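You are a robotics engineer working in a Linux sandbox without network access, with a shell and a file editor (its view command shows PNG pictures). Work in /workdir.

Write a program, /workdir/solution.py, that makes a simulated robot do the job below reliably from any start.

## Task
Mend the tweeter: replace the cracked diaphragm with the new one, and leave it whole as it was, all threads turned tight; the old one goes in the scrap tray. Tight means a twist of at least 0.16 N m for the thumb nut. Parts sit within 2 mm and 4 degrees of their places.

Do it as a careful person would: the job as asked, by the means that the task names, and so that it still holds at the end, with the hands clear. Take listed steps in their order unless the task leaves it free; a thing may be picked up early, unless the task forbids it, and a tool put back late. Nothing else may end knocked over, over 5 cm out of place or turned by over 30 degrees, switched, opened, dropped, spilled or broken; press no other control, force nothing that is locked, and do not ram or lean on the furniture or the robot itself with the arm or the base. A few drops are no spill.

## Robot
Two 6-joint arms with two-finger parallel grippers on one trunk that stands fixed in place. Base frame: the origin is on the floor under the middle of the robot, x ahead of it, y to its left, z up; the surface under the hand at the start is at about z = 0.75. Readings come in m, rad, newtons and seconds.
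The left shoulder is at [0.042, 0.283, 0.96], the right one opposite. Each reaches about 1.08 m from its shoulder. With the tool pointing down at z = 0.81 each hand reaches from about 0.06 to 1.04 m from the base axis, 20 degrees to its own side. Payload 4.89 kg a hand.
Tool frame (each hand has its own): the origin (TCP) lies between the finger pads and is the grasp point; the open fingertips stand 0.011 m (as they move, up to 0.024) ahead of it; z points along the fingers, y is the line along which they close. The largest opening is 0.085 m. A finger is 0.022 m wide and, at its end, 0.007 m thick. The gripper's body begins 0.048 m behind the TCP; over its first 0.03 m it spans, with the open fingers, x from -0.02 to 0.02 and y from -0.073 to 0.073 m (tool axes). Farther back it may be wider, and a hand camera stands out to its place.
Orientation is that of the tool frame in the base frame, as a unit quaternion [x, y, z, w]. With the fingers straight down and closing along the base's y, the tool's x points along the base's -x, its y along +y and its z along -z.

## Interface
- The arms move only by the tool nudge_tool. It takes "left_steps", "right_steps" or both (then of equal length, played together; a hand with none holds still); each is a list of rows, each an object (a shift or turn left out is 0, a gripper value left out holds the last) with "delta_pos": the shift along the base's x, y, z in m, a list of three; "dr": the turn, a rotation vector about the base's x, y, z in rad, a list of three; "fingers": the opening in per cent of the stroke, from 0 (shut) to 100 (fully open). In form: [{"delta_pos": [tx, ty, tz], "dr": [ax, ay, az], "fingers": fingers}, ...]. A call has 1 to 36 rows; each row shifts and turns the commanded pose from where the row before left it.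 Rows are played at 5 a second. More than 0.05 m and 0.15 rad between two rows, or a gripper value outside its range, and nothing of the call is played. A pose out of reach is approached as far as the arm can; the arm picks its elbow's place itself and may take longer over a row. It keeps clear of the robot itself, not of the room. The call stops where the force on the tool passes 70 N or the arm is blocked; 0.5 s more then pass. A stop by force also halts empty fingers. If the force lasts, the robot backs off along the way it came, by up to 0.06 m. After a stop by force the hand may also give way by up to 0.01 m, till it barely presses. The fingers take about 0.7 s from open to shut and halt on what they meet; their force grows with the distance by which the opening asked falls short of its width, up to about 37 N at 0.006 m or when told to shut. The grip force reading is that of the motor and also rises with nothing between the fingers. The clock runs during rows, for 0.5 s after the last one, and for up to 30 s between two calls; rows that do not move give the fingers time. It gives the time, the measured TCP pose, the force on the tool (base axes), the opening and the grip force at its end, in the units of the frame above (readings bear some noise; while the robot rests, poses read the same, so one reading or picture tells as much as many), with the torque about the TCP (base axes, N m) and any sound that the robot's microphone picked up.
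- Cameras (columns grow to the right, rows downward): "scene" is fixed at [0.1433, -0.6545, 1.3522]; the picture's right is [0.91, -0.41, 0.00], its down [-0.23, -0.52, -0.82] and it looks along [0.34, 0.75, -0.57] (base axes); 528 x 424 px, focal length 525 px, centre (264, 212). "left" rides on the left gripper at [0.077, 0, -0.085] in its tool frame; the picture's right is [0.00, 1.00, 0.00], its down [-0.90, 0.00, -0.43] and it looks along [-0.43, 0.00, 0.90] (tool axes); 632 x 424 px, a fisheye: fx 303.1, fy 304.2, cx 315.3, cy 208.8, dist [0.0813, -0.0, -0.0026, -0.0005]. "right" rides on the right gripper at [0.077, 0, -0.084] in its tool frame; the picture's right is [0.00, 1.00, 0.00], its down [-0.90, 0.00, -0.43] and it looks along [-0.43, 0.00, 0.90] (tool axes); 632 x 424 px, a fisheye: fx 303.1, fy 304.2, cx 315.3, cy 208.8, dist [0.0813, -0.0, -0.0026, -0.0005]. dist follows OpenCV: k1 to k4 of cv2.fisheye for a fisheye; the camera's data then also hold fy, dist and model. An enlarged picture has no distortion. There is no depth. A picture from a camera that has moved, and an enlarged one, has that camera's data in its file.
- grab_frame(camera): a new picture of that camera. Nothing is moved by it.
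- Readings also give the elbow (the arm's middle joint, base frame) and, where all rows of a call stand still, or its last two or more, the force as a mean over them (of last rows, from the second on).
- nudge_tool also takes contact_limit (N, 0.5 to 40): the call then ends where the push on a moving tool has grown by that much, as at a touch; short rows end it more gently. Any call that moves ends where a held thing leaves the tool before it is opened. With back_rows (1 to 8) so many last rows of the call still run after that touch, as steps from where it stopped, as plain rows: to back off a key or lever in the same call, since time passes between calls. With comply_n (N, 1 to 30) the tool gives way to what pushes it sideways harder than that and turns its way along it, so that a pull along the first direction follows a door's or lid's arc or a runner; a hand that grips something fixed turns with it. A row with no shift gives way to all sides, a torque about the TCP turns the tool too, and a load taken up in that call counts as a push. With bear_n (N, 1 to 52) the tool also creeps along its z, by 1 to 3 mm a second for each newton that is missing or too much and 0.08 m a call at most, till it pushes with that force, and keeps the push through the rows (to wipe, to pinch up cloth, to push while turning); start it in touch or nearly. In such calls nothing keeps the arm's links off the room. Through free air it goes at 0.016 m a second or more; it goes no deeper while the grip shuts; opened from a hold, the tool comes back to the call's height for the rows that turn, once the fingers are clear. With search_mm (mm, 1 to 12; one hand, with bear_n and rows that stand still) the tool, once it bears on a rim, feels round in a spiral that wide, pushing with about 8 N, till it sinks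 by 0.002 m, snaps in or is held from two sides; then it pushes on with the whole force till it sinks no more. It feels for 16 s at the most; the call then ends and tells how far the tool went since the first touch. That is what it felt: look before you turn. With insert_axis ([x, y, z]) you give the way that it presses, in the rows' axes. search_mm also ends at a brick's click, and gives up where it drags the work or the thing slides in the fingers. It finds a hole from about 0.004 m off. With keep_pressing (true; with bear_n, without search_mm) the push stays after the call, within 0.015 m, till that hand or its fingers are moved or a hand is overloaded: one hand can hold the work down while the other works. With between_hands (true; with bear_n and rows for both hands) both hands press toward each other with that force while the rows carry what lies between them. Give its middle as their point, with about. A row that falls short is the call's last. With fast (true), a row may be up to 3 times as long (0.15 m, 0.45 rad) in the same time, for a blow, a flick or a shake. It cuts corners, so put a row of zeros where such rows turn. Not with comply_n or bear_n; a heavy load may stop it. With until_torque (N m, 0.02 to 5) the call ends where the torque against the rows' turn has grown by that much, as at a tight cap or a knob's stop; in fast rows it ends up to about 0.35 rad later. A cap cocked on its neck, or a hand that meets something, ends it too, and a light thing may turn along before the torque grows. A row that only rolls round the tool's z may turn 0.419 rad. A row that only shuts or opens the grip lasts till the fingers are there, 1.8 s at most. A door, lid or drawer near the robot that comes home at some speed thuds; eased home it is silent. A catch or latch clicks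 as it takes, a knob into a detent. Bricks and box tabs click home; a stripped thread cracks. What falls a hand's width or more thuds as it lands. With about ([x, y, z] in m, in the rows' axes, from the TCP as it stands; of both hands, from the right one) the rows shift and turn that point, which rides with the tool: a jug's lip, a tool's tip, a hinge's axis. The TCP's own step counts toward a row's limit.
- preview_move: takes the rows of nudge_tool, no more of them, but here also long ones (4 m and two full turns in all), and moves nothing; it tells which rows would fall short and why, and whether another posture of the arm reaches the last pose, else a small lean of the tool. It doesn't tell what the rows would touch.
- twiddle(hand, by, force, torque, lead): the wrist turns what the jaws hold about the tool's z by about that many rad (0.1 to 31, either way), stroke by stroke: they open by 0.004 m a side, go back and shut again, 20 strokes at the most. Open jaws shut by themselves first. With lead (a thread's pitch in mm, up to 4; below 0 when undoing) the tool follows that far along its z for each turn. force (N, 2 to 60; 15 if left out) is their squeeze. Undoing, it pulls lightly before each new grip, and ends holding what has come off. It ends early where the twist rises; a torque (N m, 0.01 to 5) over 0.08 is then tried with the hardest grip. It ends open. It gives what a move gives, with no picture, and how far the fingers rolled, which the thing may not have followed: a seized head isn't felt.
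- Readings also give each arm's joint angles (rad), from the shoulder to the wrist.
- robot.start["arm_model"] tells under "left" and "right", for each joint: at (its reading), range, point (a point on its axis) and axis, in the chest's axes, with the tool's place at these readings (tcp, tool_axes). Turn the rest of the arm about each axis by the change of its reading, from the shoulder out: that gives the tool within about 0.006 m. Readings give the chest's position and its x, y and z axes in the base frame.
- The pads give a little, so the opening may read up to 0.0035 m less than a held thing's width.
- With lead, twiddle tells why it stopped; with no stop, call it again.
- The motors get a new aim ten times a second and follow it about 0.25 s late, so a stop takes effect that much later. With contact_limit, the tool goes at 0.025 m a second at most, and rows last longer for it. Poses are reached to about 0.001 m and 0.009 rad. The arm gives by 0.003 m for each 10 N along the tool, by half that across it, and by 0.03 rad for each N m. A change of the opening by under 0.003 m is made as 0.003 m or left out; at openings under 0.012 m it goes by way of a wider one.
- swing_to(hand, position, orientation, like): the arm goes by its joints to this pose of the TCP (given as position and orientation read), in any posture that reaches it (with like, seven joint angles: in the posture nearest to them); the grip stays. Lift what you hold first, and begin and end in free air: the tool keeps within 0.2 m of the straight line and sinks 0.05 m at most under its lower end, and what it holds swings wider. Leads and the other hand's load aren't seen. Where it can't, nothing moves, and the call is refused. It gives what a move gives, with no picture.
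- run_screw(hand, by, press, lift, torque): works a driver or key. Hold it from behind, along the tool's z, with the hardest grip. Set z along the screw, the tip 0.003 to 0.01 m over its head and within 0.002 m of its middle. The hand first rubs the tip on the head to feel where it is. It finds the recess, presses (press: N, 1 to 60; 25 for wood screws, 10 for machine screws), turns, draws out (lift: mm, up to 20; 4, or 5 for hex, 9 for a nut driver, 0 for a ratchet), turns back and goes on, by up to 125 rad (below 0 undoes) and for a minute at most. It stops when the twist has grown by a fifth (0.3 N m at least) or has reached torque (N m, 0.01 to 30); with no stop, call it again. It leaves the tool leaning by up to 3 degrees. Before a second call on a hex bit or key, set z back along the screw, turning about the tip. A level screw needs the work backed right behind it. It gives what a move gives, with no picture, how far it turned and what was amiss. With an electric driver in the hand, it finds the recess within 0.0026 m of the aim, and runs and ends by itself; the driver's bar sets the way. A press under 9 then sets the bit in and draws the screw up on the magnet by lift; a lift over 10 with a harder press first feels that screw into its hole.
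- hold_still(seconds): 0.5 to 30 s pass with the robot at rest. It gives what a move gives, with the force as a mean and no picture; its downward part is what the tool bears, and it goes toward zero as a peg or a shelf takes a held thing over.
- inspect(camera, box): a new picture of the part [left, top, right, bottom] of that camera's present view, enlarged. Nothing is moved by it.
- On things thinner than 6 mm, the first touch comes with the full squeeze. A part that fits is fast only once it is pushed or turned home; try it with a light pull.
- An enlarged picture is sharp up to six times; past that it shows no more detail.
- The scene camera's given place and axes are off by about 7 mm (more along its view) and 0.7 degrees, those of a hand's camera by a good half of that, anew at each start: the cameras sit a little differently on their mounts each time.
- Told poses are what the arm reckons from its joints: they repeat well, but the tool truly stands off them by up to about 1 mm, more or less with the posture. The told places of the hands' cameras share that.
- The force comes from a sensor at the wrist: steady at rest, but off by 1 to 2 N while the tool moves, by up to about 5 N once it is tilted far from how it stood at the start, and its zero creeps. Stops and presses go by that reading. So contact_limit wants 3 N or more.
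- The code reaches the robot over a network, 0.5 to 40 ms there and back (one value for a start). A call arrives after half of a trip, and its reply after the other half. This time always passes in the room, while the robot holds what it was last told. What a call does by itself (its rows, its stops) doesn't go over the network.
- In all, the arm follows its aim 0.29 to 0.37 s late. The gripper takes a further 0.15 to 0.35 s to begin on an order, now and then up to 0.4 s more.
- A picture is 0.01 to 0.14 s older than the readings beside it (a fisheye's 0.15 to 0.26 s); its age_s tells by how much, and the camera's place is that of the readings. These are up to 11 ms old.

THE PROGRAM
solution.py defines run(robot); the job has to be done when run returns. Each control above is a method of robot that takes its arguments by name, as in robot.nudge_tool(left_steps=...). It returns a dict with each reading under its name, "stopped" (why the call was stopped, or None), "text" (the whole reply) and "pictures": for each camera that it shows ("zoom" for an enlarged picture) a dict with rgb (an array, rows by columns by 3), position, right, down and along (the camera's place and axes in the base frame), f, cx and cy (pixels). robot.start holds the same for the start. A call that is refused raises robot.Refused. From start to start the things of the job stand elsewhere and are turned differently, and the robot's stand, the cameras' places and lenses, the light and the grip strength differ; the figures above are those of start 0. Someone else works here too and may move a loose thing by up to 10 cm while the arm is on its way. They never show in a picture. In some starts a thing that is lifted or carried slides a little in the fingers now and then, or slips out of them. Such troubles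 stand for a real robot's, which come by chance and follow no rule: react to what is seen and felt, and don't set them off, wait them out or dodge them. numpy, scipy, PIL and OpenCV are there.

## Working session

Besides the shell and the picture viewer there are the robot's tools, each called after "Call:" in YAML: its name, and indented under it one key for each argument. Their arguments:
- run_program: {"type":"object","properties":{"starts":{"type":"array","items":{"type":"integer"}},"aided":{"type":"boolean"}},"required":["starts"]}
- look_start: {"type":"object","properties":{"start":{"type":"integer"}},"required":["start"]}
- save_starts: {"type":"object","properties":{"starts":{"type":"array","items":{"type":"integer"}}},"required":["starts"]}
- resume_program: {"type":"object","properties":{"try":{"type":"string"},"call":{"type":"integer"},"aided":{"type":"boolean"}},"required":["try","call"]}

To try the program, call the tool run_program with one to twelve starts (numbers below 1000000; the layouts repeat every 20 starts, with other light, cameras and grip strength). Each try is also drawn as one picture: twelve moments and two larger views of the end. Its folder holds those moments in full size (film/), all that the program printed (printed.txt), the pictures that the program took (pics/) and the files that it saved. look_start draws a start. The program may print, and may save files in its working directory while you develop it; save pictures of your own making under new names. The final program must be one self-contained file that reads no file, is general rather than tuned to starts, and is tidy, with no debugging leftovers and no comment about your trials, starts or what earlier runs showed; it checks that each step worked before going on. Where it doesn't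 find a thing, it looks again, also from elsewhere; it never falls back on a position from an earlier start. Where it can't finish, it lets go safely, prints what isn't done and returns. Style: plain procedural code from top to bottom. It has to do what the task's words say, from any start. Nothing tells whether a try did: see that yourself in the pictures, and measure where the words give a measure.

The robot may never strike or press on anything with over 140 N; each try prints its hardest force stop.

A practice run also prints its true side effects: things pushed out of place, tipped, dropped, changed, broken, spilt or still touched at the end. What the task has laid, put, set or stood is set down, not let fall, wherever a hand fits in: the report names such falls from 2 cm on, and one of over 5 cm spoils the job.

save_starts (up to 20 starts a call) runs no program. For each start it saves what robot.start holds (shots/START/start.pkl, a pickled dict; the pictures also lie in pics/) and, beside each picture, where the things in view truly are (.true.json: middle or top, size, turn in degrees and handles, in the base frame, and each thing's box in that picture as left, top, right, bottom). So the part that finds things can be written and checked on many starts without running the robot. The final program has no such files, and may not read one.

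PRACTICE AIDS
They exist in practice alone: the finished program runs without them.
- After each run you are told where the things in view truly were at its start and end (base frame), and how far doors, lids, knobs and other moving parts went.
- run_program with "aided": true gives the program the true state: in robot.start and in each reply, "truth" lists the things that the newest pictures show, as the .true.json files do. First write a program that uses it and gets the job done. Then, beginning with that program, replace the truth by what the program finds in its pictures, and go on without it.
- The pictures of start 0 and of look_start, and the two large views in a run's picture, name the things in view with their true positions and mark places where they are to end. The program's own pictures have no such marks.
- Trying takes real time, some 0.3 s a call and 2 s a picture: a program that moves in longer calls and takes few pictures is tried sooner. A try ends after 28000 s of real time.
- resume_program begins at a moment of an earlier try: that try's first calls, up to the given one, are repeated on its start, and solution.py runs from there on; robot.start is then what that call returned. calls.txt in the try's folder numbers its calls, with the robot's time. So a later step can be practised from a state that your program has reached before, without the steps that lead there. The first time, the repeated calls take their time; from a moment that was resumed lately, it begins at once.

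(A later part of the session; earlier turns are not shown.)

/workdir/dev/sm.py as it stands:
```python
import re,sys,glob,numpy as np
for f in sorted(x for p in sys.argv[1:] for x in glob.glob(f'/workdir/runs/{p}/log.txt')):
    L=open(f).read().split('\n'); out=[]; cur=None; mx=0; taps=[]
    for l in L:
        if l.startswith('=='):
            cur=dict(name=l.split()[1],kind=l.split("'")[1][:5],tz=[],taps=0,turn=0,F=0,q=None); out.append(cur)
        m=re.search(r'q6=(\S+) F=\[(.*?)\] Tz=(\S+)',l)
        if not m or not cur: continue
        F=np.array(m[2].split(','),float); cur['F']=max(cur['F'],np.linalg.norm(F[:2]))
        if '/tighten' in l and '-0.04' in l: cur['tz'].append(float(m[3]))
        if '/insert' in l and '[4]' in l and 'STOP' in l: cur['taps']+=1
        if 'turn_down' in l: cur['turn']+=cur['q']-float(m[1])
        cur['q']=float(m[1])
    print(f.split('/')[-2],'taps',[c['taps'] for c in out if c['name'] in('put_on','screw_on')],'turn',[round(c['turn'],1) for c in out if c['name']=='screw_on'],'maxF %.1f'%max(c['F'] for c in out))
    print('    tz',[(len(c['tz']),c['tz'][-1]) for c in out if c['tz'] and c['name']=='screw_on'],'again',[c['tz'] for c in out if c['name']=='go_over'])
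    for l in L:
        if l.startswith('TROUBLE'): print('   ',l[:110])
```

```bash
cd /workdir; for n in 77 88 79 82; do echo "=== $n"; grep "TROUBLE\|^FORCED\|^SEARCH" runs/027_start$n/log.txt | cut -c1-220 | sed 's/array//g' | grep -v "slipped out" | head -24; done; python dev/sm.py '027*' | grep taps
```

```text
=== 77
SEARCH new diaphragm [ 0.045 -0.128  0.     0.     0.     0.   ] [([0.045, -0.128, 0.009], 0)] pic 11
FORCED nut take_off/fetch row 2 of 4 tcp [-0.0189 -0.0317  0.1446]
SEARCH nut [-0.018 -0.032  0.082  0.     0.     0.   ] [([-0.02, -0.115, 0.011], 0), ([-0.062, -0.148, 0.011], 0), ([-0.018, -0.032, 0.093], 0)] pic 22
TROUBLE in take_off/fetch/unscrew/squeeze the fingers did not close on it
SEARCH nut [-0.018 -0.032  0.08   0.     0.    -0.   ] [([-0.02, -0.115, 0.011], 0), ([-0.062, -0.148, 0.011], 0), ([-0.018, -0.032, 0.093], 0)] pic 27
TROUBLE in take_off/fetch/unscrew/squeeze the fingers did not close on it
SEARCH nut [-0.017 -0.032  0.082  0.     0.    -0.   ] [([-0.02, -0.115, 0.011], 0), ([-0.062, -0.148, 0.011], 0), ([-0.017, -0.032, 0.093], 0)] pic 32
FORCED cover take_off/set_down row 7 of 9 tcp [-0.0024  0.1494  0.0713]
SEARCH cover [-0.002  0.15   0.     0.     0.    -0.003] [([-0.001, 0.15, 0.025], 0)] pic 41
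FORCED new diaphragm put_on/insert/carry row 1 of 5 tcp [ 0.0443 -0.128   0.1093]
SEARCH new diaphragm [ 0.045 -0.128  0.     0.     0.     0.   ] [([0.044, -0.129, 0.009], 0)] pic 57
FORCED ring put_on/insert/carry row 0 of 5 tcp [0.0629 0.2596 0.0882]
SEARCH ring [0.063 0.26  0.    0.    0.    0.   ] [([0.062, 0.259, 0.008], 0)] pic 68
FORCED ring put_on/insert/carry row 1 of 5 tcp [0.0623 0.2593 0.1106]
SEARCH ring [0.063 0.26  0.    0.    0.    0.   ] [([0.062, 0.259, 0.008], 0)] pic 73
FORCED nut screw_on/insert/carry row 1 of 5 tcp [-0.0625 -0.1483  0.1229]
SEARCH nut [-0.064 -0.147  0.     0.     0.     0.   ] [([0.037, 0.0, 0.087], 0), ([-0.064, -0.148, 0.011], 0), ([-0.07, -0.092, 0.011], 0)] pic 102
=== 88
SEARCH new diaphragm [ 0.045 -0.128  0.     0.     0.     0.   ] [([0.045, -0.128, 0.008], 0)] pic 11
FORCED nut take_off/set_down row 8 of 9 tcp [-0.0684 -0.09    0.0446]
SEARCH nut [-0.068 -0.09   0.     0.     0.     0.   ] [([-0.02, -0.114, 0.01], 0), ([-0.064, -0.144, 0.01], 0), ([-0.068, -0.09, 0.01], 0)] pic 23
FORCED cover take_off/set_down row 3 of 8 tcp [-0.0012  0.151   0.0829]
SEARCH cover [-0.002  0.151  0.     0.     0.    -0.003] [([-0.002, 0.151, 0.024], 0)] pic 29
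FORCED ring take_off/fetch row 8 of 13 tcp [-0.0005 -0.0004  0.1222]
SEARCH ring [-0.001 -0.     0.048  0.025  0.048  0.003] [([0.0, -0.001, 0.055], 0)] pic 39
FORCED ring take_off/fetch row 11 of 13 tcp [-0.0001 -0.0004  0.1322]
SEARCH ring [ 0.001 -0.003  0.052  0.213 -0.071  0.003] [([0.003, -0.005, 0.058], 8)] pic 46
FORCED cracked diaphragm scrap/fetch row 5 of 14 tcp [-0.0006  0.0007  0.1004]
SEARCH cracked diaphragm [-0.     0.     0.039  0.001 -0.048  0.003] [([0.0, 0.0, 0.046], 0)] pic 54
FORCED pad put_on/insert/carry row 1 of 5 tcp [0.0663 0.2548 0.1155]
SEARCH pad [0.067 0.254 0.    0.    0.    0.   ] [([0.066, 0.255, 0.006], 0)] pic 76
FORCED cover put_on/insert/carry row 1 of 4 tcp [ 0.0006 -0.0008  0.1706]
SEARCH cover [ 0.018  0.213  0.     0.     0.    -0.4  ] [([0.014, 0.211, 0.024], 180)] pic 87
TROUBLE in put_on/fetch/squeeze the fingers did not close on it
SEARCH cover [ 0.018  0.213  0.     0.     0.    -0.825] [([0.014, 0.211, 0.024], 180)] pic 95
TROUBLE in put_on/fetch/squeeze the fingers did not close on it
SEARCH cover [0.019 0.213 0.    0.    0.    1.342] [([0.014, 0.211, 0.024], 180)] pic 103
TROUBLE in put_on/fetch/squeeze the fingers did not close on it
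SEARCH cover [ 0.018  0.213  0.     0.     0.    -0.787] [([0.014, 0.211, 0.024], 180)] pic 111
TROUBLE in put_on/fetch/squeeze the fingers did not close on it
SEARCH cover [ 0.019  0.213  0.     0.     0.    -0.768] [([0.014, 0.211, 0.024], 180)] pic 119
TROUBLE in put_on/fetch/squeeze the fingers did not close on it
=== 79
SEARCH new diaphragm [ 0.046 -0.128  0.     0.     0.     0.   ] [([0.045, -0.128, 0.008], 0)] pic 11
FORCED nut take_off/set_down row 1 of 2 tcp [-0.0641 -0.1464  0.0866]
SEARCH nut [-0.063 -0.147 -0.002  0.     0.     0.   ] [([-0.019, -0.116, 0.01], 0), ([-0.064, -0.147, 0.01], 0), ([-0.018, -0.032, 0.086], 0)] pic 19
TROUBLE in put_on/fetch/reach_for the fingers met something on the way down
SEARCH new diaphragm [ 0.069 -0.095  0.     0.     0.     0.   ] [([0.068, -0.096, 0.008], 0)] pic 42
FORCED new diaphragm put_on/insert/carry row 1 of 5 tcp [ 0.0685 -0.0959  0.1097]
SEARCH new diaphragm [ 0.069 -0.095  0.     0.     0.     0.   ] [([0.068, -0.096, 0.008], 0)] pic 47
FORCED pad put_on/insert/carry row 1 of 5 tcp [0.0661 0.2547 0.1144]
SEARCH pad [0.066 0.256 0.    0.    0.    0.   ] [([0.066, 0.255, 0.006], 0)] pic 66
FORCED nut screw_on/insert/carry row 0 of 5 tcp [-0.0193 -0.1156  0.1012]
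SEARCH nut [-0.019 -0.116  0.     0.     0.     0.   ] [([-0.02, -0.116, 0.01], 0), ([-0.065, -0.147, 0.01], 0), ([-0.069, -0.093, 0.01], 0)] pic 83
FORCED nut screw_on/insert/carry row 0 of 5 tcp [-0.0181 -0.1155  0.1015]
SEARCH nut [-0.019 -0.115  0.     0.     0.     0.   ] [([-0.02, -0.115, 0.01], 0), ([-0.065, -0.147, 0.01], 0), ([-0.069, -0.093, 0.01], 0)] pic 88
FORCED nut screw_on/insert/carry row 0 of 5 tcp [-0.0625 -0.1475  0.1006]
SEARCH nut [-0.064 -0.147  0.     0.     0.     0.   ] [([0.036, -0.0, 0.086], 0), ([-0.065, -0.147, 0.01], 0), ([-0.069, -0.092, 0.01], 0)] pic 99
=== 82
SEARCH new diaphragm [ 0.046 -0.128  0.     0.     0.     0.   ] [([0.045, -0.128, 0.008], 0)] pic 11
FORCED ring take_off/fetch row 9 of 13 tcp [0.0005 0.0004 0.1267]
SEARCH ring [-0.    -0.     0.05   0.028  0.051  0.005] [([0.001, 0.0, 0.055], 0)] pic 31
FORCED new diaphragm put_on/insert/carry row 0 of 5 tcp [ 0.0446 -0.1281  0.0878]
SEARCH new diaphragm [ 0.045 -0.128  0.     0.     0.     0.   ] [([0.044, -0.129, 0.008], 0)] pic 44
FORCED new diaphragm put_on/insert/carry row 0 of 5 tcp [ 0.0445 -0.1286  0.0877]
SEARCH new diaphragm [ 0.044 -0.129  0.     0.     0.     0.   ] [([0.044, -0.129, 0.008], 0)] pic 49
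TROUBLE in put_on/fetch/reach_for the fingers met something on the way down
SEARCH new diaphragm [ 0.066 -0.082  0.     0.     0.     0.   ] [([0.066, -0.083, 0.008], 0)] pic 54
FORCED ring put_on/insert/carry row 0 of 5 tcp [0.0547 0.1833 0.0895]
SEARCH ring [0.055 0.184 0.    0.    0.    0.   ] [([0.055, 0.183, 0.007], 0)] pic 65
027_start76 taps [1, 1, 1, 1, 1, 0, 1, 0, 0, 1] turn [38.8, 0, 38.8, 0, 0, 39.4] maxF 4.6
027_start77 taps [0, 1, 0, 0, 1, 1, 1, 1, 0, 1, 1] turn [39.1, 0, 39.1, 39.0] maxF 4.0
027_start79 taps [0, 0, 1, 5, 0, 1, 1, 0, 0, 1, 0, 1, 1] turn [0, 0, 39.2, 0, 38.9, 39.0] maxF 4.0
027_start80 taps [1, 1, 1, 1, 1, 1, 1] turn [38.0, 38.0, 38.0] maxF 4.3
027_start82 taps [0, 0, 0, 1, 0, 1, 1, 1, 1, 1, 1] turn [39.1, 39.0, 39.3] maxF 4.9
027_start83 taps [1, 0, 1, 0, 1, 0, 1, 1, 1, 1] turn [39.3, 38.6, 39.2] maxF 3.1
027_start86 taps [0, 5, 1, 1, 1, 0, 1, 1, 1] turn [0, 39.3, 38.6, 39.1] maxF 4.3
027_start88 taps [1, 1, 0, 1, 0, 0, 0, 0, 0, 0] turn [] maxF 3.5
```

```bash
cd /workdir; wc -l dev/s.py; sed -n 1,330p dev/s.py
```

```text
1067 dev/s.py
"""Mend the tweeter: swap its cracked diaphragm for the new one and close it up tight.

The left hand does the work and its camera does the looking. Lengths are in metres and
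angles in radians. A pose is six numbers in the base frame: the middle of a part's
underside, and a rotation vector. `job` holds what has been read and found so far.
"""
from itertools import combinations, product
from types import SimpleNamespace

import cv2
import numpy as np
from scipy.optimize import least_squares
from scipy.spatial.transform import Rotation

DOWN = Rotation.from_quat([0, 1, 0, 0])
UP = np.array([0.0, 0.0, 1.0])
MIDDLE = np.zeros(3)
X, Y, Z, ROLL, PITCH, YAW = np.eye(6)
FULL_OPENING = 0.085
FINGER_REACH = 0.0241
WRIST = 2.85
ZOOM_BOX = [165, 70, 465, 370]
VANTAGES = [(0.40, 0.10), (0.40, -0.12), (0.40, 0.34), (0.55, 0.10), (0.28, 0.10)]

# Heights over the mat.
SURVEY = 0.35
HOVER = 0.16
CLEAR = 0.108
STUD_TOP = 0.088
KNOB_TOP = 0.087
THREAD_START = 0.0825
TRAY_RIM = 0.024
TRAY_FLOOR = 0.004

STUDS = [0.037 * np.array([np.cos(a), np.sin(a), 0]) for a in np.radians([0, 120, 240])]
TWEETER_RADIUS = 0.06
LEAD = 0.001 / (2 * np.pi)
TIGHT = 0.25
TRIES = 6

# width: between the fingers; grasp: the TCP's height over the part's underside; seat: the
# underside's height in the tweeter; miss: how much higher it stops if it misses its seat;
# slack: how much higher it may seem to stop and still be home.
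SIZES = {
    "nut": dict(radius=0.0115, width=0.022, grasp=0.0365, seat=0.076, miss=0.0055, slack=0.004),
    "cover": dict(radius=0.05, width=0.0276, grasp=0.0635, seat=0.038, miss=0.0175, slack=0.0025),
    "pad": dict(radius=0.021, width=0.042, grasp=0.028, seat=0.058, miss=0.004, slack=0.0008),
    "ring": dict(radius=0.025, width=0.05, grasp=0.024, seat=0.048, miss=0.004, slack=0.0011),
    "cracked diaphragm": dict(radius=0.025, width=0.05, grasp=0.023, seat=0.038, miss=0.005, slack=0.0016),
    "new diaphragm": dict(radius=0.025, width=0.05, grasp=0.023, seat=0.038, miss=0.005, slack=0.0016),
}

# The circles that show on each thing: radius, height, the arc in view (degrees from the
# side that faces the camera), centre, and the colour that lies inside it.
ALL, NEAR, FAR = (0, 180), (0, 90), (90, 180)
ANY, ORANGE, BRASS = (0.0, 0.0, 0.0), (1.0, -0.3, -0.7), (1.0, 0.3, -1.3)
RIMS = {
    "nut": [(0.0114, 0.021, ALL, MIDDLE, ANY), (0.0033, 0.021, ALL, MIDDLE, ANY)],
    "held nut": [(0.0112, 0.021, (110, 180), MIDDLE, BRASS), (0.0032, 0.021, ALL, MIDDLE, ANY),
                 (0.00705, 0.0, (0, 48), MIDDLE, BRASS)],
    "cover": [(0.0495, 0.038, ALL, MIDDLE, ANY)] + [(0.0037, 0.038, ALL, at, ANY) for at in STUDS],
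    "pad": [(0.0207, 0.0127, FAR, MIDDLE, ANY), (0.0209, 0.0005, NEAR, MIDDLE, ANY)],
    "seated pad": [(0.0207, 0.0125, FAR, MIDDLE, ANY), (0.0207, 0.004, NEAR, MIDDLE, ANY)],
    "ring": [(0.0249, 0.014, FAR, MIDDLE, ANY), (0.0214, 0.014, NEAR, MIDDLE, ANY),
             (0.025, 0.0, NEAR, MIDDLE, ANY)],
    "cracked diaphragm": [(0.0237, 0.0107, ALL, MIDDLE, ORANGE)],
    "new diaphragm": [(0.0237, 0.0107, ALL, MIDDLE, ORANGE)],
    "magnet": [(0.0502, 0.038, ALL, MIDDLE, ANY)],
    "stud": [(0.0027, STUD_TOP, FAR, MIDDLE, ANY)],
}
# Upright cylinders: radius, lower and upper height, centre.
POSTS = {
    "magnet": [(0.003, 0.042, 0.087, at) for at in STUDS],
    "stud": [(0.0031, 0.077, 0.087, MIDDLE)],
}
# Circles of known colour: radius, height, range of hue, range of saturation.
COLOURS = {
    "nut": [(0.0075, 0.021, (20, 70), (0.3, 1))],
    "held nut": [(0.0075, 0.021, (20, 70), (0.3, 1))],
    "cover": [(0.024, 0.038, (-180, 180), (0, 0.45))],
    "pad": [(0.012, 0.013, (25, 90), (0.1, 0.65))],
    "seated pad": [(0.012, 0.013, (25, 90), (0.1, 0.65))],
    "ring": [(0.0232, 0.014, (-25, 14), (0.45, 1))],
    "cracked diaphragm": [(0.0225, 0.0107, (0, 40), (0.45, 1)), (0.007, 0.016, (10, 55), (0.42, 1))],
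    "new diaphragm": [(0.0225, 0.0107, (0, 40), (0.45, 1)), (0.007, 0.016, (-180, 180), (0, 0.38))],
    "magnet": [(0.045, 0.038, (-180, 180), (0, 0.35))],
    "stud": [],
}
# A nut's head and shank: radius, and where each begins and ends along its axis, from its middle.
NUT_SHAPE = [(0.0112, (0.0005, 0.0105)), (0.007, (-0.0105, 0.0005))]
NUT_MIDDLE = 0.0105


class Trouble(Exception):
    """A step did not work."""


# ---------------------------------------------------------------- pictures

def camera(picture, mount):
    """The camera's place and axes, corrected by the error of its mount."""
    axes = np.array([picture["right"], picture["down"], picture["along"]]).T
    return picture["position"] + axes @ mount[:3], axes @ Rotation.from_rotvec(mount[3:]).as_matrix()


def project(picture, mount, points):
    eye, axes = camera(picture, mount)
    x, y, z = np.moveaxis((points - eye) @ axes, -1, 0)
    if picture.get("model") == "fisheye":
        off_axis = np.hypot(x, y) + 1e-9
        angle = np.minimum(np.arctan2(off_axis, z), 1.5)
        scale = angle * np.polyval([*picture["dist"][::-1], 1], angle ** 2) / off_axis
    else:
        scale = 1 / np.maximum(z, 1e-3)
    return np.stack([picture["cx"] + picture["f"] * scale * x,
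                     picture["cy"] + picture.get("fy", picture["f"]) * scale * y], -1)


def sample(picture, pixels):
    pixels = pixels.astype(np.float32)
    return cv2.remap(picture["rgb"].astype(np.float32), pixels[..., 0], pixels[..., 1], cv2.INTER_LINEAR)


def plan_view(picture, mount, centre, cells, cell):
    """The level plane through centre as seen from straight above, and each cell's place."""
    steps = np.arange(-cells, cells + 1) * cell
    points = centre + np.stack(np.meshgrid(steps, steps, [0.0], indexing="ij"), -1)[:, :, 0]
    return sample(picture, project(picture, mount, points)), points


def hue_and_saturation(rgb):
    hsv = cv2.cvtColor(rgb.astype(np.float32) / 255, cv2.COLOR_RGB2HSV)
    return (hsv[..., 0] + 180) % 360 - 180, hsv[..., 1]


def green(view):
    hue, saturation = hue_and_saturation(cv2.GaussianBlur(view, (0, 0), 1))
    return cv2.morphologyEx(((hue > 65) & (saturation > 0.1)).astype(np.uint8), cv2.MORPH_CLOSE, np.ones((3, 3)))


def red(view):
    hue, saturation = hue_and_saturation(view)
    return ((hue > -25) & (hue < 14) & (saturation > 0.4)).astype(np.uint8)


def brass(view):
    view = cv2.GaussianBlur(view, (0, 0), 0.7)
    hue, saturation = hue_and_saturation(view)
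    glint = (hue > 41) & (saturation > 0.2) & (view[..., 0] > 160)
    mask = (hue > 22) & (hue < 66) & ((saturation > 0.55) | glint)
    return cv2.morphologyEx(mask.astype(np.uint8), cv2.MORPH_CLOSE, np.ones((3, 3)))


def patches(mask, points):
    """The outlines of a mask's solid patches, in the base's x and y."""
    mask = cv2.morphologyEx(mask, cv2.MORPH_OPEN, np.ones((7, 7)))
    contours = cv2.findContours(mask, cv2.RETR_EXTERNAL, cv2.CHAIN_APPROX_NONE)[0]
    return [points[contour[:, 0, 1], contour[:, 0, 0], :2].astype(np.float32) for contour in contours]


def placed(pose, points):
    return pose[:3] + points @ Rotation.from_rotvec(pose[3:]).as_matrix().T


def apart(a, b):
    return np.linalg.norm(np.subtract(a[:2], b[:2]))


def wrapped(angle, period=2 * np.pi):
    return (angle + period / 2) % period - period / 2


def axis(pose):
    return Rotation.from_rotvec(pose[3:]).apply(UP)


def fallen(pose):
    return axis(pose)[2] < 0.3


def bearing(pose):
    """The turn of the hand at which a fallen nut's head points to the camera's side."""
    x, y, _ = axis(pose)
    return np.arctan2(-y, -x)


def spokes(count):
    angles = np.linspace(0, 2 * np.pi, count, endpoint=False)
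    return np.stack([np.cos(angles), np.sin(angles), 0 * angles], -1)


def circle_scores(picture, mount, centre, span, radius, cell):
    """For each point within span of centre: how well a level circle round it follows edges."""
    margin = int(radius / cell) + 3
    view, points = plan_view(picture, mount, centre, int(span / cell) + margin, cell)
    dx, dy = np.gradient(cv2.GaussianBlur(np.sqrt(view + 4), (0, 0), 0.8), axis=(0, 1))
    contrast = (dx * dx + dy * dy).sum(axis=2) + 0.03
    i, j = np.mgrid[-margin:margin + 1, -margin:margin + 1]
    circle = np.maximum(0, 1 - np.abs(np.hypot(i, j) - radius / cell) / 1.5)
    circle = circle / circle.sum() * np.exp(2j * np.arctan2(j, i))
    scores = (cv2.filter2D((dx * dx - dy * dy).sum(axis=2) / contrast, -1, circle.real.copy())
              + cv2.filter2D(2 * (dx * dy).sum(axis=2) / contrast, -1, circle.imag.copy()))
    return scores[margin:-margin, margin:-margin], points[margin:-margin, margin:-margin]


def colours(picture, mount, kind, pose):
    seen = []
    for radius, height, _, _ in COLOURS[kind]:
        rgb = sample(picture, project(picture, mount, placed(pose, radius * spokes(36) + height * UP))[None])
        seen.append([value.item() for value in hue_and_saturation(np.median(rgb, axis=1)[None])])
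    return seen


def colours_match(picture, mount, kind, pose):
    return all(hues[0] <= hue <= hues[1] and saturations[0] <= saturation <= saturations[1]
               for (hue, saturation), (_, _, hues, saturations) in zip(colours(picture, mount, kind, pose), COLOURS[kind]))


def outline(kind, pose, eye):
    """Points on a thing's visible edges, in its own axes, with their directions and tints."""
    eye = Rotation.from_rotvec(pose[3:]).inv().apply(eye - pose[:3])
    points, tangents, tints = [], [], []
    for radius, height, arc, at, tint in RIMS[kind]:
        out = spokes(int(np.clip(radius * 5000, 24, 240)))
        facing = np.degrees(np.arccos(np.clip((out @ (eye - at) - radius) / apart(eye, at), -1, 1)))
        out = out[(facing >= arc[0]) & (facing <= arc[1])]
        points += list(at + height * UP + radius * out)
        tangents += list(np.cross(UP, out))
        tints += [tint] * len(out)
    for radius, low, high, at in POSTS.get(kind, []):
        across = np.cross(UP, eye - at)
        for sign in (1, -1):
            for height in np.arange(low, high, 0.0012):
                points.append(at + height * UP + sign * radius * across / np.linalg.norm(across))
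                tangents.append(sign * UP)
                tints.append(ANY)
    return np.array(points), np.array(tangents), np.array(tints)


def edges(picture, mount, kind, pose, reach):
    """Look across the expected outline for the edge nearby: points, pixels, normals, found."""
    eye = camera(picture, mount)[0]
    points, tangents, tints = outline(kind, pose, eye)
    pixels = project(picture, mount, placed(pose, points))
    along = project(picture, mount, placed(pose, points + 1e-4 * tangents)) - pixels
    normals = along[:, ::-1] * [-1, 1] / (np.linalg.norm(along, axis=1)[:, None] + 1e-12)
    scale = np.sqrt(np.maximum(0.0003 * picture["f"] / np.linalg.norm(pose[:3] - eye), 0.01))
    scale = max(scale, scale ** 2)
    offsets = np.linspace(-reach, reach, 6 * reach + 1) * scale
    profiles = sample(picture, pixels[:, None] + normals[:, None] * offsets[None, :, None])
    slopes = -np.gradient(cv2.GaussianBlur(np.sqrt(profiles + 4), (0, 1), 1.5), axis=1)
    strength = np.where(tints.any(axis=1)[:, None], np.einsum("ijk,ik->ij", slopes, tints), np.linalg.norm(slopes, axis=2))
    best = strength.argmax(axis=1)
    seen = (best > 1) & (best < len(offsets) - 2) & (strength.max(axis=1) > 0.04)
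    return points, pixels + normals * offsets[best][:, None], normals / scale, seen


def fit(pictures, mount, kind, pose, free):
    """Move the pose in the free directions onto the edges; gives the share that agree, too."""
    free = np.array(free)
    for reach in (8, 5, 4):
        marks = [edges(picture, mount, kind, pose, reach) for picture in pictures]
        if any(seen.sum() < 12 for _, _, _, seen in marks):
            return 0.0, pose

        def misfit(change):
            return np.concatenate([
                np.sum((project(picture, mount, placed(pose + change @ free, points)) - pixels) * normals, axis=1)[seen]
                for picture, (points, pixels, normals, seen) in zip(pictures, marks)])

        result = least_squares(misfit, np.zeros(len(free)), loss="cauchy", x_scale="jac", ftol=1e-4, max_nfev=15)
        pose = pose + result.x @ free
    return np.sum(np.abs(result.fun) < 1.3) / sum(len(seen) for _, _, _, seen in marks), pose


def hole_angle(picture, mount, pose):
    """The cover's turn, by its three holes: of the three answers, the one nearest the pose's."""
    radius, height = RIMS["cover"][1][:2]
    scores, _ = circle_scores(picture, mount, placed(pose, height * UP), 0.04, radius, 0.0005)
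    cells = np.round(np.linalg.norm(STUDS[0]) * spokes(360)[:, :2] / 0.0005).astype(int) + len(scores) // 2
    degrees = scores[cells[:, 0], cells[:, 1]].reshape(3, 120).sum(axis=0).argmax()
    return pose[5] + wrapped(np.radians(degrees) - pose[5], 2 * np.pi / 3)


def candidates(picture, mount, kind, guess, span, least=0.15):
    """The poses within span of the guess where a thing's outer rim and its colours show, best first."""
    radius, height = RIMS[kind][0][:2]
    cell = 0.001 if span > 0.03 else 0.0004
    scores, points = circle_scores(picture, mount, placed(guess, height * UP), span, radius, cell)
    peaks = (scores == cv2.dilate(scores, np.ones((7, 7)))) & (scores > least)
    poses = [np.r_[point - height * axis(guess), guess[3:]] for point in points[peaks][np.argsort(-scores[peaks])][:30]]
    return [pose for pose in poses if colours_match(picture, mount, kind, pose)]


def sightings(pictures, mount, kind, guess, span, free=()):
    """The qualities and fitted poses of things of this kind within span of the guess, best first."""
    found = []
    for pose in candidates(pictures[0], mount, kind, guess, span):
        if kind == "cover":
            pose[5] = hole_angle(pictures[0], mount, pose)
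        turns = [YAW] if kind in ("cover", "magnet") else []
        quality, pose = fit(pictures, mount, kind, pose, [X, Y, *turns, *free])
        if quality > 0.42 and colours_match(pictures[0], mount, kind, pose):
            found.append((quality, pose))
        if len(found) == 6:
            break
    found.sort(key=lambda sighting: -sighting[0])
    return [(quality, pose) for n, (quality, pose) in enumerate(found)
            if all(apart(pose, other) > RIMS[kind][0][0] for _, other in found[:n])]


def nut_silhouette(eye, pose, cells, cell):
    """The cells that a nut with its middle at this pose hides, in a plan view through that middle."""
    silhouette = np.zeros((2 * cells + 1, 2 * cells + 1), np.uint8)
    for radius, ends in NUT_SHAPE:
        rays = placed(pose, np.vstack([radius * spokes(24) + end * UP for end in ends])) - eye
        corners = (eye + rays * (pose[2] - eye[2]) / rays[:, 2:] - pose[:3]) / cell + cells
        cv2.fillConvexPoly(silhouette, cv2.convexHull(corners[:, 1::-1].round().astype(np.int32)), 1)
    return silhouette


def nut_lie(pictures, mount, guess):
    """The quality and pose of what best fits the brass there: a nut upright, on its head or on its side."""
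    middle, cells, span, cell = guess[:3] + NUT_MIDDLE * UP, 40, 30, 0.0005
    views = [plan_view(picture, mount, middle, cells + span, cell) for picture in pictures]
    masks = [brass(view) for view, _ in views]
    eyes = [camera(picture, mount)[0] for picture in pictures]
    points = views[0][1][cells:-cells, cells:-cells].reshape(-1, 3)
    found = []
    for turn in [0 * UP, np.pi * X[:3], *np.pi / 2 * spokes(36)]:
```

```bash
cd /workdir; sed -n 330,720p dev/s.py
```

```text
    for turn in [0 * UP, np.pi * X[:3], *np.pi / 2 * spokes(36)]:
        scores = np.mean([cv2.matchTemplate(mask, nut_silhouette(eye, np.r_[middle, turn], cells, cell), cv2.TM_CCOEFF_NORMED)
                          for mask, eye in zip(masks, eyes)], axis=0)
        found.append((scores.max(), np.r_[points[scores.argmax(), :2], guess[2], turn]))
    return max(found, key=lambda sighting: sighting[0])


# ---------------------------------------------------------------- the arm

def tcp(job, hand="left"):
    return np.array(job.now[hand + "_position"])


def attitude(job, hand="left"):
    return Rotation.from_quat(job.now[hand + "_orientation"])


def heading(job):
    x, y, _ = attitude(job).apply([0, 1, 0])
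    return np.arctan2(-x, y)


def wrist(job):
    return job.now["left_joint angles"][6]


def upright(yaw=0.0, lean=0.0):
    """The hand pointing down, turned by yaw; a lean takes the wrist away from the camera's side."""
    return Rotation.from_euler("yz", [lean, yaw]) * DOWN


def leaning(facing):
    return np.arccos(min(1.0, -facing.apply(UP)[2]))


def close_look(job):
    return job.robot.inspect(camera="left", box=ZOOM_BOX)["pictures"]["zoom"]


def wide_look(job):
    return job.robot.grab_frame(camera="left")["pictures"]["left"]


def play(job, rows, hand="left", **limits):
    """Play the rows, check that a carried part is still there, and tell what stopped them."""
    for first in range(0, len(rows), 36):
        job.now = job.robot.nudge_tool(**{hand + "_steps": rows[first:first + 36]}, **limits)
        if job.held and job.now["left_finger_gap"] < job.held.width - 0.0025:
            part, job.held = job.held, None
            part.pose, part.dropped = np.r_[tcp(job)[:2], job.floor, 0, 0, 0], True
            raise Trouble("it slipped out of the fingers")
        if job.now["stopped"]:
            break
    return job.now["stopped"]


def shares(total, count):
    return np.diff(np.outer(np.linspace(0, 1, count + 1), total).round(4), axis=0).round(4).tolist()


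def set_fingers(job, opening):
    play(job, [{"fingers": 100 * min(opening / FULL_OPENING, 1)}])


def shift(job, by, turn=(0, 0, 0), step=0.04, rest=0, hand="left", **limits):
    count = int(max(1, np.ceil(np.linalg.norm(by) / step), np.ceil(np.linalg.norm(turn) / 0.14)))
    rows = [{"delta_pos": a, "dr": b} for a, b in zip(shares(by, count), shares(turn, count))]
    return play(job, rows + [{"delta_pos": [0, 0, 0]}] * rest, hand, **limits)


def move(job, to, facing, hand="left", **options):
    turn = (facing * attitude(job, hand).inv()).as_rotvec()
    if shift(job, to - tcp(job, hand), turn, hand=hand, **options):
        raise Trouble("the arm was stopped on its way")


def feel_to(job, height, step, limit):
    """Go straight up or down to this height; tells whether a touch ended it."""
    return shift(job, (height - tcp(job)[2]) * UP, step=step, contact_limit=limit)


def rise(job, height=HOVER):
    if tcp(job)[2] < job.floor + height - 0.003:
        shift(job, (job.floor + height - tcp(job)[2]) * UP, step=0.025)


def roll(job, angle, step=0.41, **limits):
    """Turn the hand about the vertical; only an upright hand may take long steps."""
    step = step if leaning(attitude(job)) < 0.02 else min(step, 0.14)
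    return play(job, [{"dr": share} for share in shares(angle * UP, int(abs(angle) / step) + 1)], **limits)


def travel(job, point, height, yaw=0.0, lean=0.0, rest=2):
    """Go up, across and down, to stand over the point at this height over the mat."""
    rise(job, height)
    angle = wrapped(wrist(job) + yaw - heading(job)) - wrist(job)
    if abs(angle) > 0.1:
        roll(job, angle)
    if tcp(job)[2] > job.floor + height + 0.003:
        move(job, np.r_[point[:2], tcp(job)[2]], upright(yaw, lean))
    move(job, np.r_[point[:2], job.floor + height], upright(yaw, lean), rest=rest)


def align(job, point, tolerance=0.0004):
    """Nudge the TCP over the point; the joints move in small steps, so it may take a few."""
    for attempt in range(7):
        error = np.r_[point[:2] - tcp(job)[:2], 0]
        if np.linalg.norm(error) < tolerance + 0.00005 * attempt:
            break
        shift(job, error * (1 if np.linalg.norm(error) > 0.0015 else 0.6))


def reachable(job, point, facing=DOWN):
    x, y, z = (point - tcp(job)).tolist()
    turn = (facing * attitude(job).inv()).as_rotvec().tolist()
    reply = job.robot.preview_move(left_steps=[{"delta_pos": [x, y, 0], "dr": turn}, {"delta_pos": [0, 0, z]}])
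    return not reply.get("left hand would fall short", "").startswith("row")


def squeeze(job, part):
    set_fingers(job, part.width - 0.004)
    if abs(job.now["left_finger_gap"] - part.width) > 0.0025:
        release(job, part)
        raise Trouble("the fingers did not close on it")


def release(job, part):
    job.held = None
    set_fingers(job, part.width + 0.011)


# ---------------------------------------------------------------- finding things

def seat(job, part):
    return np.r_[placed(job.tweeter, part.at + part.seat * UP), job.tweeter[3:]]


def on_tweeter(job, pose):
    return pose[2] > job.floor + 0.025 and apart(pose, job.tweeter) < TWEETER_RADIUS


def on_stud(job, pose):
    return on_tweeter(job, pose) and any(apart(pose, placed(job.tweeter, at)) < 0.005 for at in STUDS)


def in_tray(job, pose):
    return cv2.pointPolygonTest(cv2.convexHull(job.tray_rim), pose[:2].tolist(), True) > 0.02


def nut_triangle(job, nuts):
    """The tweeter's pose, if three of the nuts are spaced like its studs."""
    for trio in combinations([pose[:2] for pose in nuts], 3):
        if all(abs(apart(a, b) - apart(*STUDS[:2])) < 0.006 for a, b in combinations(trio, 2)):
            centre = np.mean(trio, axis=0)
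            return np.r_[centre, job.floor, 0, 0, np.angle(np.sum(((trio - centre) @ [1, 1j]) ** 3)) / 3]
    return None


def find_tweeter(job):
    """Spot the three nuts in a wide look, and make sure of them in a close one."""
    for vantage in VANTAGES:
        travel(job, vantage, SURVEY)
        guess = np.r_[vantage, job.floor + SIZES["nut"]["seat"], 0, 0, 0]
        rough = nut_triangle(job, candidates(wide_look(job), job.mount, "nut", guess, 0.3, 0.6))
        if rough is not None:
            travel(job, rough, HOVER)
            nuts = sightings([close_look(job)], job.mount, "nut", np.r_[rough[:2], guess[2:]], 0.07, [Z])
            job.tweeter = nut_triangle(job, [pose for _, pose in nuts])
            if job.tweeter is not None:
                return
    raise Trouble("the tweeter was not found")


def feel_height(job):
    """Touch the cover's knob with shut fingers: all heights are reckoned from it."""
    travel(job, job.tweeter, HOVER, rest=0)
    set_fingers(job, 0)
    expected = job.floor + KNOB_TOP + FINGER_REACH
    if not feel_to(job, expected + 0.012, 0.003, 4) and not feel_to(job, expected - 0.02, 0.001, 4):
        raise Trouble("the cover's knob was not felt")
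    job.floor = job.tweeter[2] = tcp(job)[2] - FINGER_REACH - KNOB_TOP
    rise(job)
    set_fingers(job, FULL_OPENING)


def calibrate(job):
    """Find how the camera sits on its mount, from four views of the three nuts."""
    pictures = []
    for height, yaw in ((0.2, 0), (0.15, 1.57), (0.15, -1.57), (0.15, 0)):
        travel(job, job.tweeter, height, yaw)
        pictures.append(close_look(job))
    top = RIMS["nut"][0][1] * UP
    nuts = np.array(STUDS) + SIZES["nut"]["seat"] * UP
    for _ in range(2):
        marks = [(picture, nut + top, project(picture, job.mount, pose[:3] + top))
                 for picture in pictures for nut in nuts for _, pose in
                 sightings([picture], job.mount, "nut", np.r_[placed(job.tweeter, nut), 0, 0, 0], 0.02, [Z])[:1]]
        if len(marks) < 9:
            raise Trouble("the nuts were not seen well enough to calibrate the camera")

        def misfit(unknowns):
            mount, tweeter = unknowns[:6], job.tweeter + unknowns[6:] @ [X, Y, YAW]
            errors = [project(picture, mount, placed(tweeter, point)) - pixel for picture, point, pixel in marks]
            return np.r_[np.ravel(errors), mount[:3] / 0.02, mount[3:] / 0.04]

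        result = least_squares(misfit, np.r_[job.mount, 0, 0, 0], loss="soft_l1", x_scale=0.001)
        job.mount, job.tweeter = result.x[:6], job.tweeter + result.x[6:] @ [X, Y, YAW]
    if np.median(np.abs(result.fun)) > 1:
        raise Trouble("the camera's views do not agree")


def find_mat(job):
    for height in (SURVEY, SURVEY - 0.08):
        travel(job, job.tweeter, height)
        view, points = plan_view(wide_look(job), job.mount, job.tweeter[:3], 200, 0.002)
        large = [patch for patch in patches(green(view), points) if cv2.contourArea(patch) > 0.008]
        if large:
            job.mat = cv2.convexHull(np.vstack(large))
            return
    raise Trouble("the mat was not found")


def find_tray(job):
    for vantage, height in [(tcp(job), tcp(job)[2] - job.floor)] + [(vantage, SURVEY) for vantage in VANTAGES[:3]]:
        travel(job, vantage, height)
        view, points = plan_view(wide_look(job), job.mount, np.r_[vantage[:2], job.floor + TRAY_RIM], 200, 0.002)
        for patch in patches(red(view), points):
            centre, sides, _ = cv2.minAreaRect(patch)
            if 0.09 < min(sides) and max(sides) < 0.135 and cv2.contourArea(patch) > 0.7 * np.prod(sides):
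                job.tray, job.tray_rim = np.r_[centre, job.floor + TRAY_FLOOR], patch
                return
    raise Trouble("the scrap tray was not found")


def looks_like(job, kind, pose):
    """The ring hides the lower edge of a pad that sits in it."""
    return "seated pad" if kind == "pad" and on_tweeter(job, pose) else kind


def look_from_above(job, kind, guess, span):
    """The exact place of a thing whose height and rough place are known."""
    for offset, height in (((0, 0), HOVER), ((-0.02, 0.015), HOVER + 0.02), ((0.01, -0.02), HOVER + 0.04)):
        travel(job, guess[:2] + offset, height)
        for _, pose in sightings([close_look(job)], job.mount, looks_like(job, kind, guess), guess, span):
            return pose
    raise Trouble(f"the {kind} is not where it was")


def look_from_both_sides(job, kind, guess, span):
    """Sightings that include a thing's height and lean; with a wide span, at any height on the tweeter."""
    pictures = []
    for side in (-0.035, 0.035):
        travel(job, guess[:2] + [0, side], HOVER + 0.01)
        pictures.append(close_look(job))
    if kind == "nut":
        quality, pose = nut_lie(pictures, job.mount, guess)
        if quality > 0.78 and fallen(pose):
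            return [(quality, pose)]
    found = []
    for height in np.arange(guess[2], job.floor + 0.092, 0.0095) if span > 0.03 else [guess[2]]:
        start = np.r_[guess[:2], height, 0, 0, guess[5]]
        free = [Z] if kind == "nut" else [Z, ROLL, PITCH]
        found += sightings(pictures, job.mount, looks_like(job, kind, start), start, span, free)
    return sorted(found, key=lambda sighting: -sighting[0])


def plausible(job, part, pose):
    """Whether the part can be there: on the tweeter or about the mat, and not in another's place."""
    lowest = part.seat - 0.003 if apart(pose, job.tweeter) < TWEETER_RADIUS else -0.013
    alike = [other for other in job.parts
             if other is not part and other.pose is not None and abs(other.radius - part.radius) < 0.005]
    claimed = any(apart(other.pose, pose) < 0.012 and (other.kind == part.kind or abs(other.pose[2] - pose[2]) < 0.006)
                  for other in alike)
    return pose[2] > job.floor + lowest and not claimed and cv2.pointPolygonTest(job.mat, pose[:2].tolist(), True) > -0.03


def likely_places(job, part):
    """Where a wide look shows something like the part. A nut may have fallen over, on the cover too."""
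    picture, below = wide_look(job), np.r_[tcp(job)[:2], job.floor, 0, 0, 0]
    places = [pose for _, pose in sightings([picture], job.mount, part.kind, below, 0.35)]
    for height in (0, part.seat) if part.kind == "nut" else ():
        view, points = plan_view(picture, job.mount, below[:3] + (height + NUT_MIDDLE) * UP, 350, 0.001)
        for patch in patches(brass(view), points):
            pose = np.r_[patch.mean(axis=0), job.floor + height, 0, 0, 0]
            if (0.0002 < cv2.contourArea(patch) < 0.001 and on_tweeter(job, pose) == bool(height)
                    and all(apart(pose, other) > 0.012 for other in places)):
                places.append(pose)
    return [pose for pose in places if plausible(job, part, pose)]


def search(job, part):
    """Find a part that may be anywhere on the tweeter or on the mat."""
    last = job.tweeter[:3] if part.pose is None else part.pose
    for vantage, height in [(last, HOVER + 0.05)] + [(job.tweeter[:2] + [0, y], 0.27) for y in (0.12, -0.12, 0)]:
        travel(job, vantage, height)
        places = [(pose, 0.015) for pose in sorted(likely_places(job, part), key=lambda pose: apart(pose, last))]
        places.insert(0 if on_tweeter(job, last) else len(places), (job.tweeter + part.seat * Z, 0.05))
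        for place, span in places:
            for quality, pose in look_from_both_sides(job, part.kind, place, span):
                if quality > 0.5 and plausible(job, part, pose):
                    flat = abs(pose[2] - job.floor) < 0.002 and not fallen(pose)
                    part.pose = np.r_[pose[:2], job.floor, 0, 0, pose[5]] if flat else pose
                    return
    raise Trouble(f"the {part.kind} was not found")


def free_spot(job, part, aim):
    """The place nearest the aim where the mat has room for the part and the fingers."""
    things = [(job.tweeter, TWEETER_RADIUS + 0.01)]
    things += [(other.pose, other.radius) for other in job.parts if other is not part]
    for side, gap in ((0, 0.03), (0, 0.02), (0.12, 0.015), (-0.12, 0.015)):
        travel(job, job.tweeter[:2] + [0, side], HOVER + 0.06)
        view, points = plan_view(wide_look(job), job.mount, job.tweeter[:3], 170, 0.002)
        size = [2 * int((part.radius + room) / 0.002) + 1 for room in (gap, gap / 2)]
        free = cv2.erode(green(view), cv2.getStructuringElement(cv2.MORPH_ELLIPSE, size), borderValue=0) > 0
        for at, radius in things:
            free &= np.linalg.norm(points[..., :2] - at[:2], axis=2) > radius + part.radius + gap
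        while free.any():
            spot = points[free][np.linalg.norm(points[free][:, :2] - aim[:2], axis=1).argmin()]
            if reachable(job, spot + [0.01 - gap, 0, part.grasp]):
                return spot
            free &= np.linalg.norm(points - spot, axis=2) > 0.015
    raise Trouble("there is no free place on the mat")


def in_hand(job):
    """The pose of the held part, which may have sunk or tipped between the fingers."""
    picture = close_look(job)
    kind = "held nut" if job.held.kind == "nut" else job.held.kind
    guess = np.r_[tcp(job) + attitude(job).apply(job.grip), 0, 0, heading(job) + job.twist if kind == "cover" else 0]
    lean = np.r_[0, 0, 0, attitude(job).apply([0, 1, 0])]
    # A nut is too small to show its depth, which is left as known.
    free, sags = ([lean], [0]) if kind == "held nut" else ([lean, Z], [0, 0.004, 0.008])
    found = []
    for sag, tip in product(sags, (0, 0.09, -0.09)):
        found += sightings([picture], job.mount, kind, guess - sag * Z + tip * lean, 0.012, free)
        if any(quality > 0.8 for quality, _ in found):
            break
    if not found:
        raise Trouble("it is not seen between the fingers")
    _, pose = max(found, key=lambda sighting: sighting[0])
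    job.grip = attitude(job).inv().apply(pose[:3] - tcp(job))
    job.twist = pose[5] - heading(job)
    return pose


# ---------------------------------------------------------------- handling

def finger_places(part, yaw):
    out = (part.width / 2 + 0.01) * np.array([-np.sin(yaw), np.cos(yaw)])
    return [part.pose[:2] + out, part.pose[:2] - out]


def grasp_yaw(job, part):
    """The turn of the hand that leaves the fingers room on both sides of the part."""
    if part.kind == "cover":
        return part.pose[5]
    if part.kind == "nut" and on_stud(job, part.pose):
        return job.tweeter[5]
    yaws = np.linspace(-1.5, 1.5, 13)
    things = [(point, 0) for point in job.snags + list(job.tray_rim[::4])]
    things += [(other.pose, other.radius) for other in job.parts
               if abs(other.pose[2] - part.pose[2]) < 0.015 and apart(other.pose, part.pose) > other.radius]
    if not on_tweeter(job, part.pose):
        things.append((job.tweeter, TWEETER_RADIUS + 0.02))
    elif part.kind == "nut":
        things += [(job.tweeter, 0.014)] + [(placed(job.tweeter, at), 0.004) for at in STUDS]
    else:
        things += [(placed(job.tweeter, at), 0.001) for at in STUDS]
        yaws = job.tweeter[5] + np.radians([0, 60, -60])
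    if abs(axis(part.pose)[2]) < 0.3:
        yaws = wrapped(bearing(part.pose) + np.array([0, np.pi / 2]), np.pi)

    def merit(yaw):
        room = min(apart(finger, at) - radius for finger in finger_places(part, yaw) for at, radius in things)
        return min(room, 0.016) - 0.001 * abs(yaw)

    return max(yaws, key=merit)


def plan_grasp(job, part):
    """The TCP's place, the hand's turn and its lean. Close to the trunk the hand has to lean."""
    height = FINGER_REACH + 0.002 if fallen(part.pose) else part.grasp
    for yaw, lean in product((grasp_yaw(job, part), 0.0), (0.0, 0.15, 0.28, 0.4)):
        point = part.pose[:3] + height * UP + lean * np.array([0.022 * np.cos(yaw), 0.022 * np.sin(yaw), 0.008])
        if reachable(job, point - [0.003, 0, 0.003], upright(yaw, lean)):
            return point, yaw, lean
    raise Trouble("it lies out of reach")


def reach_for(job, part, grasp=None):
```

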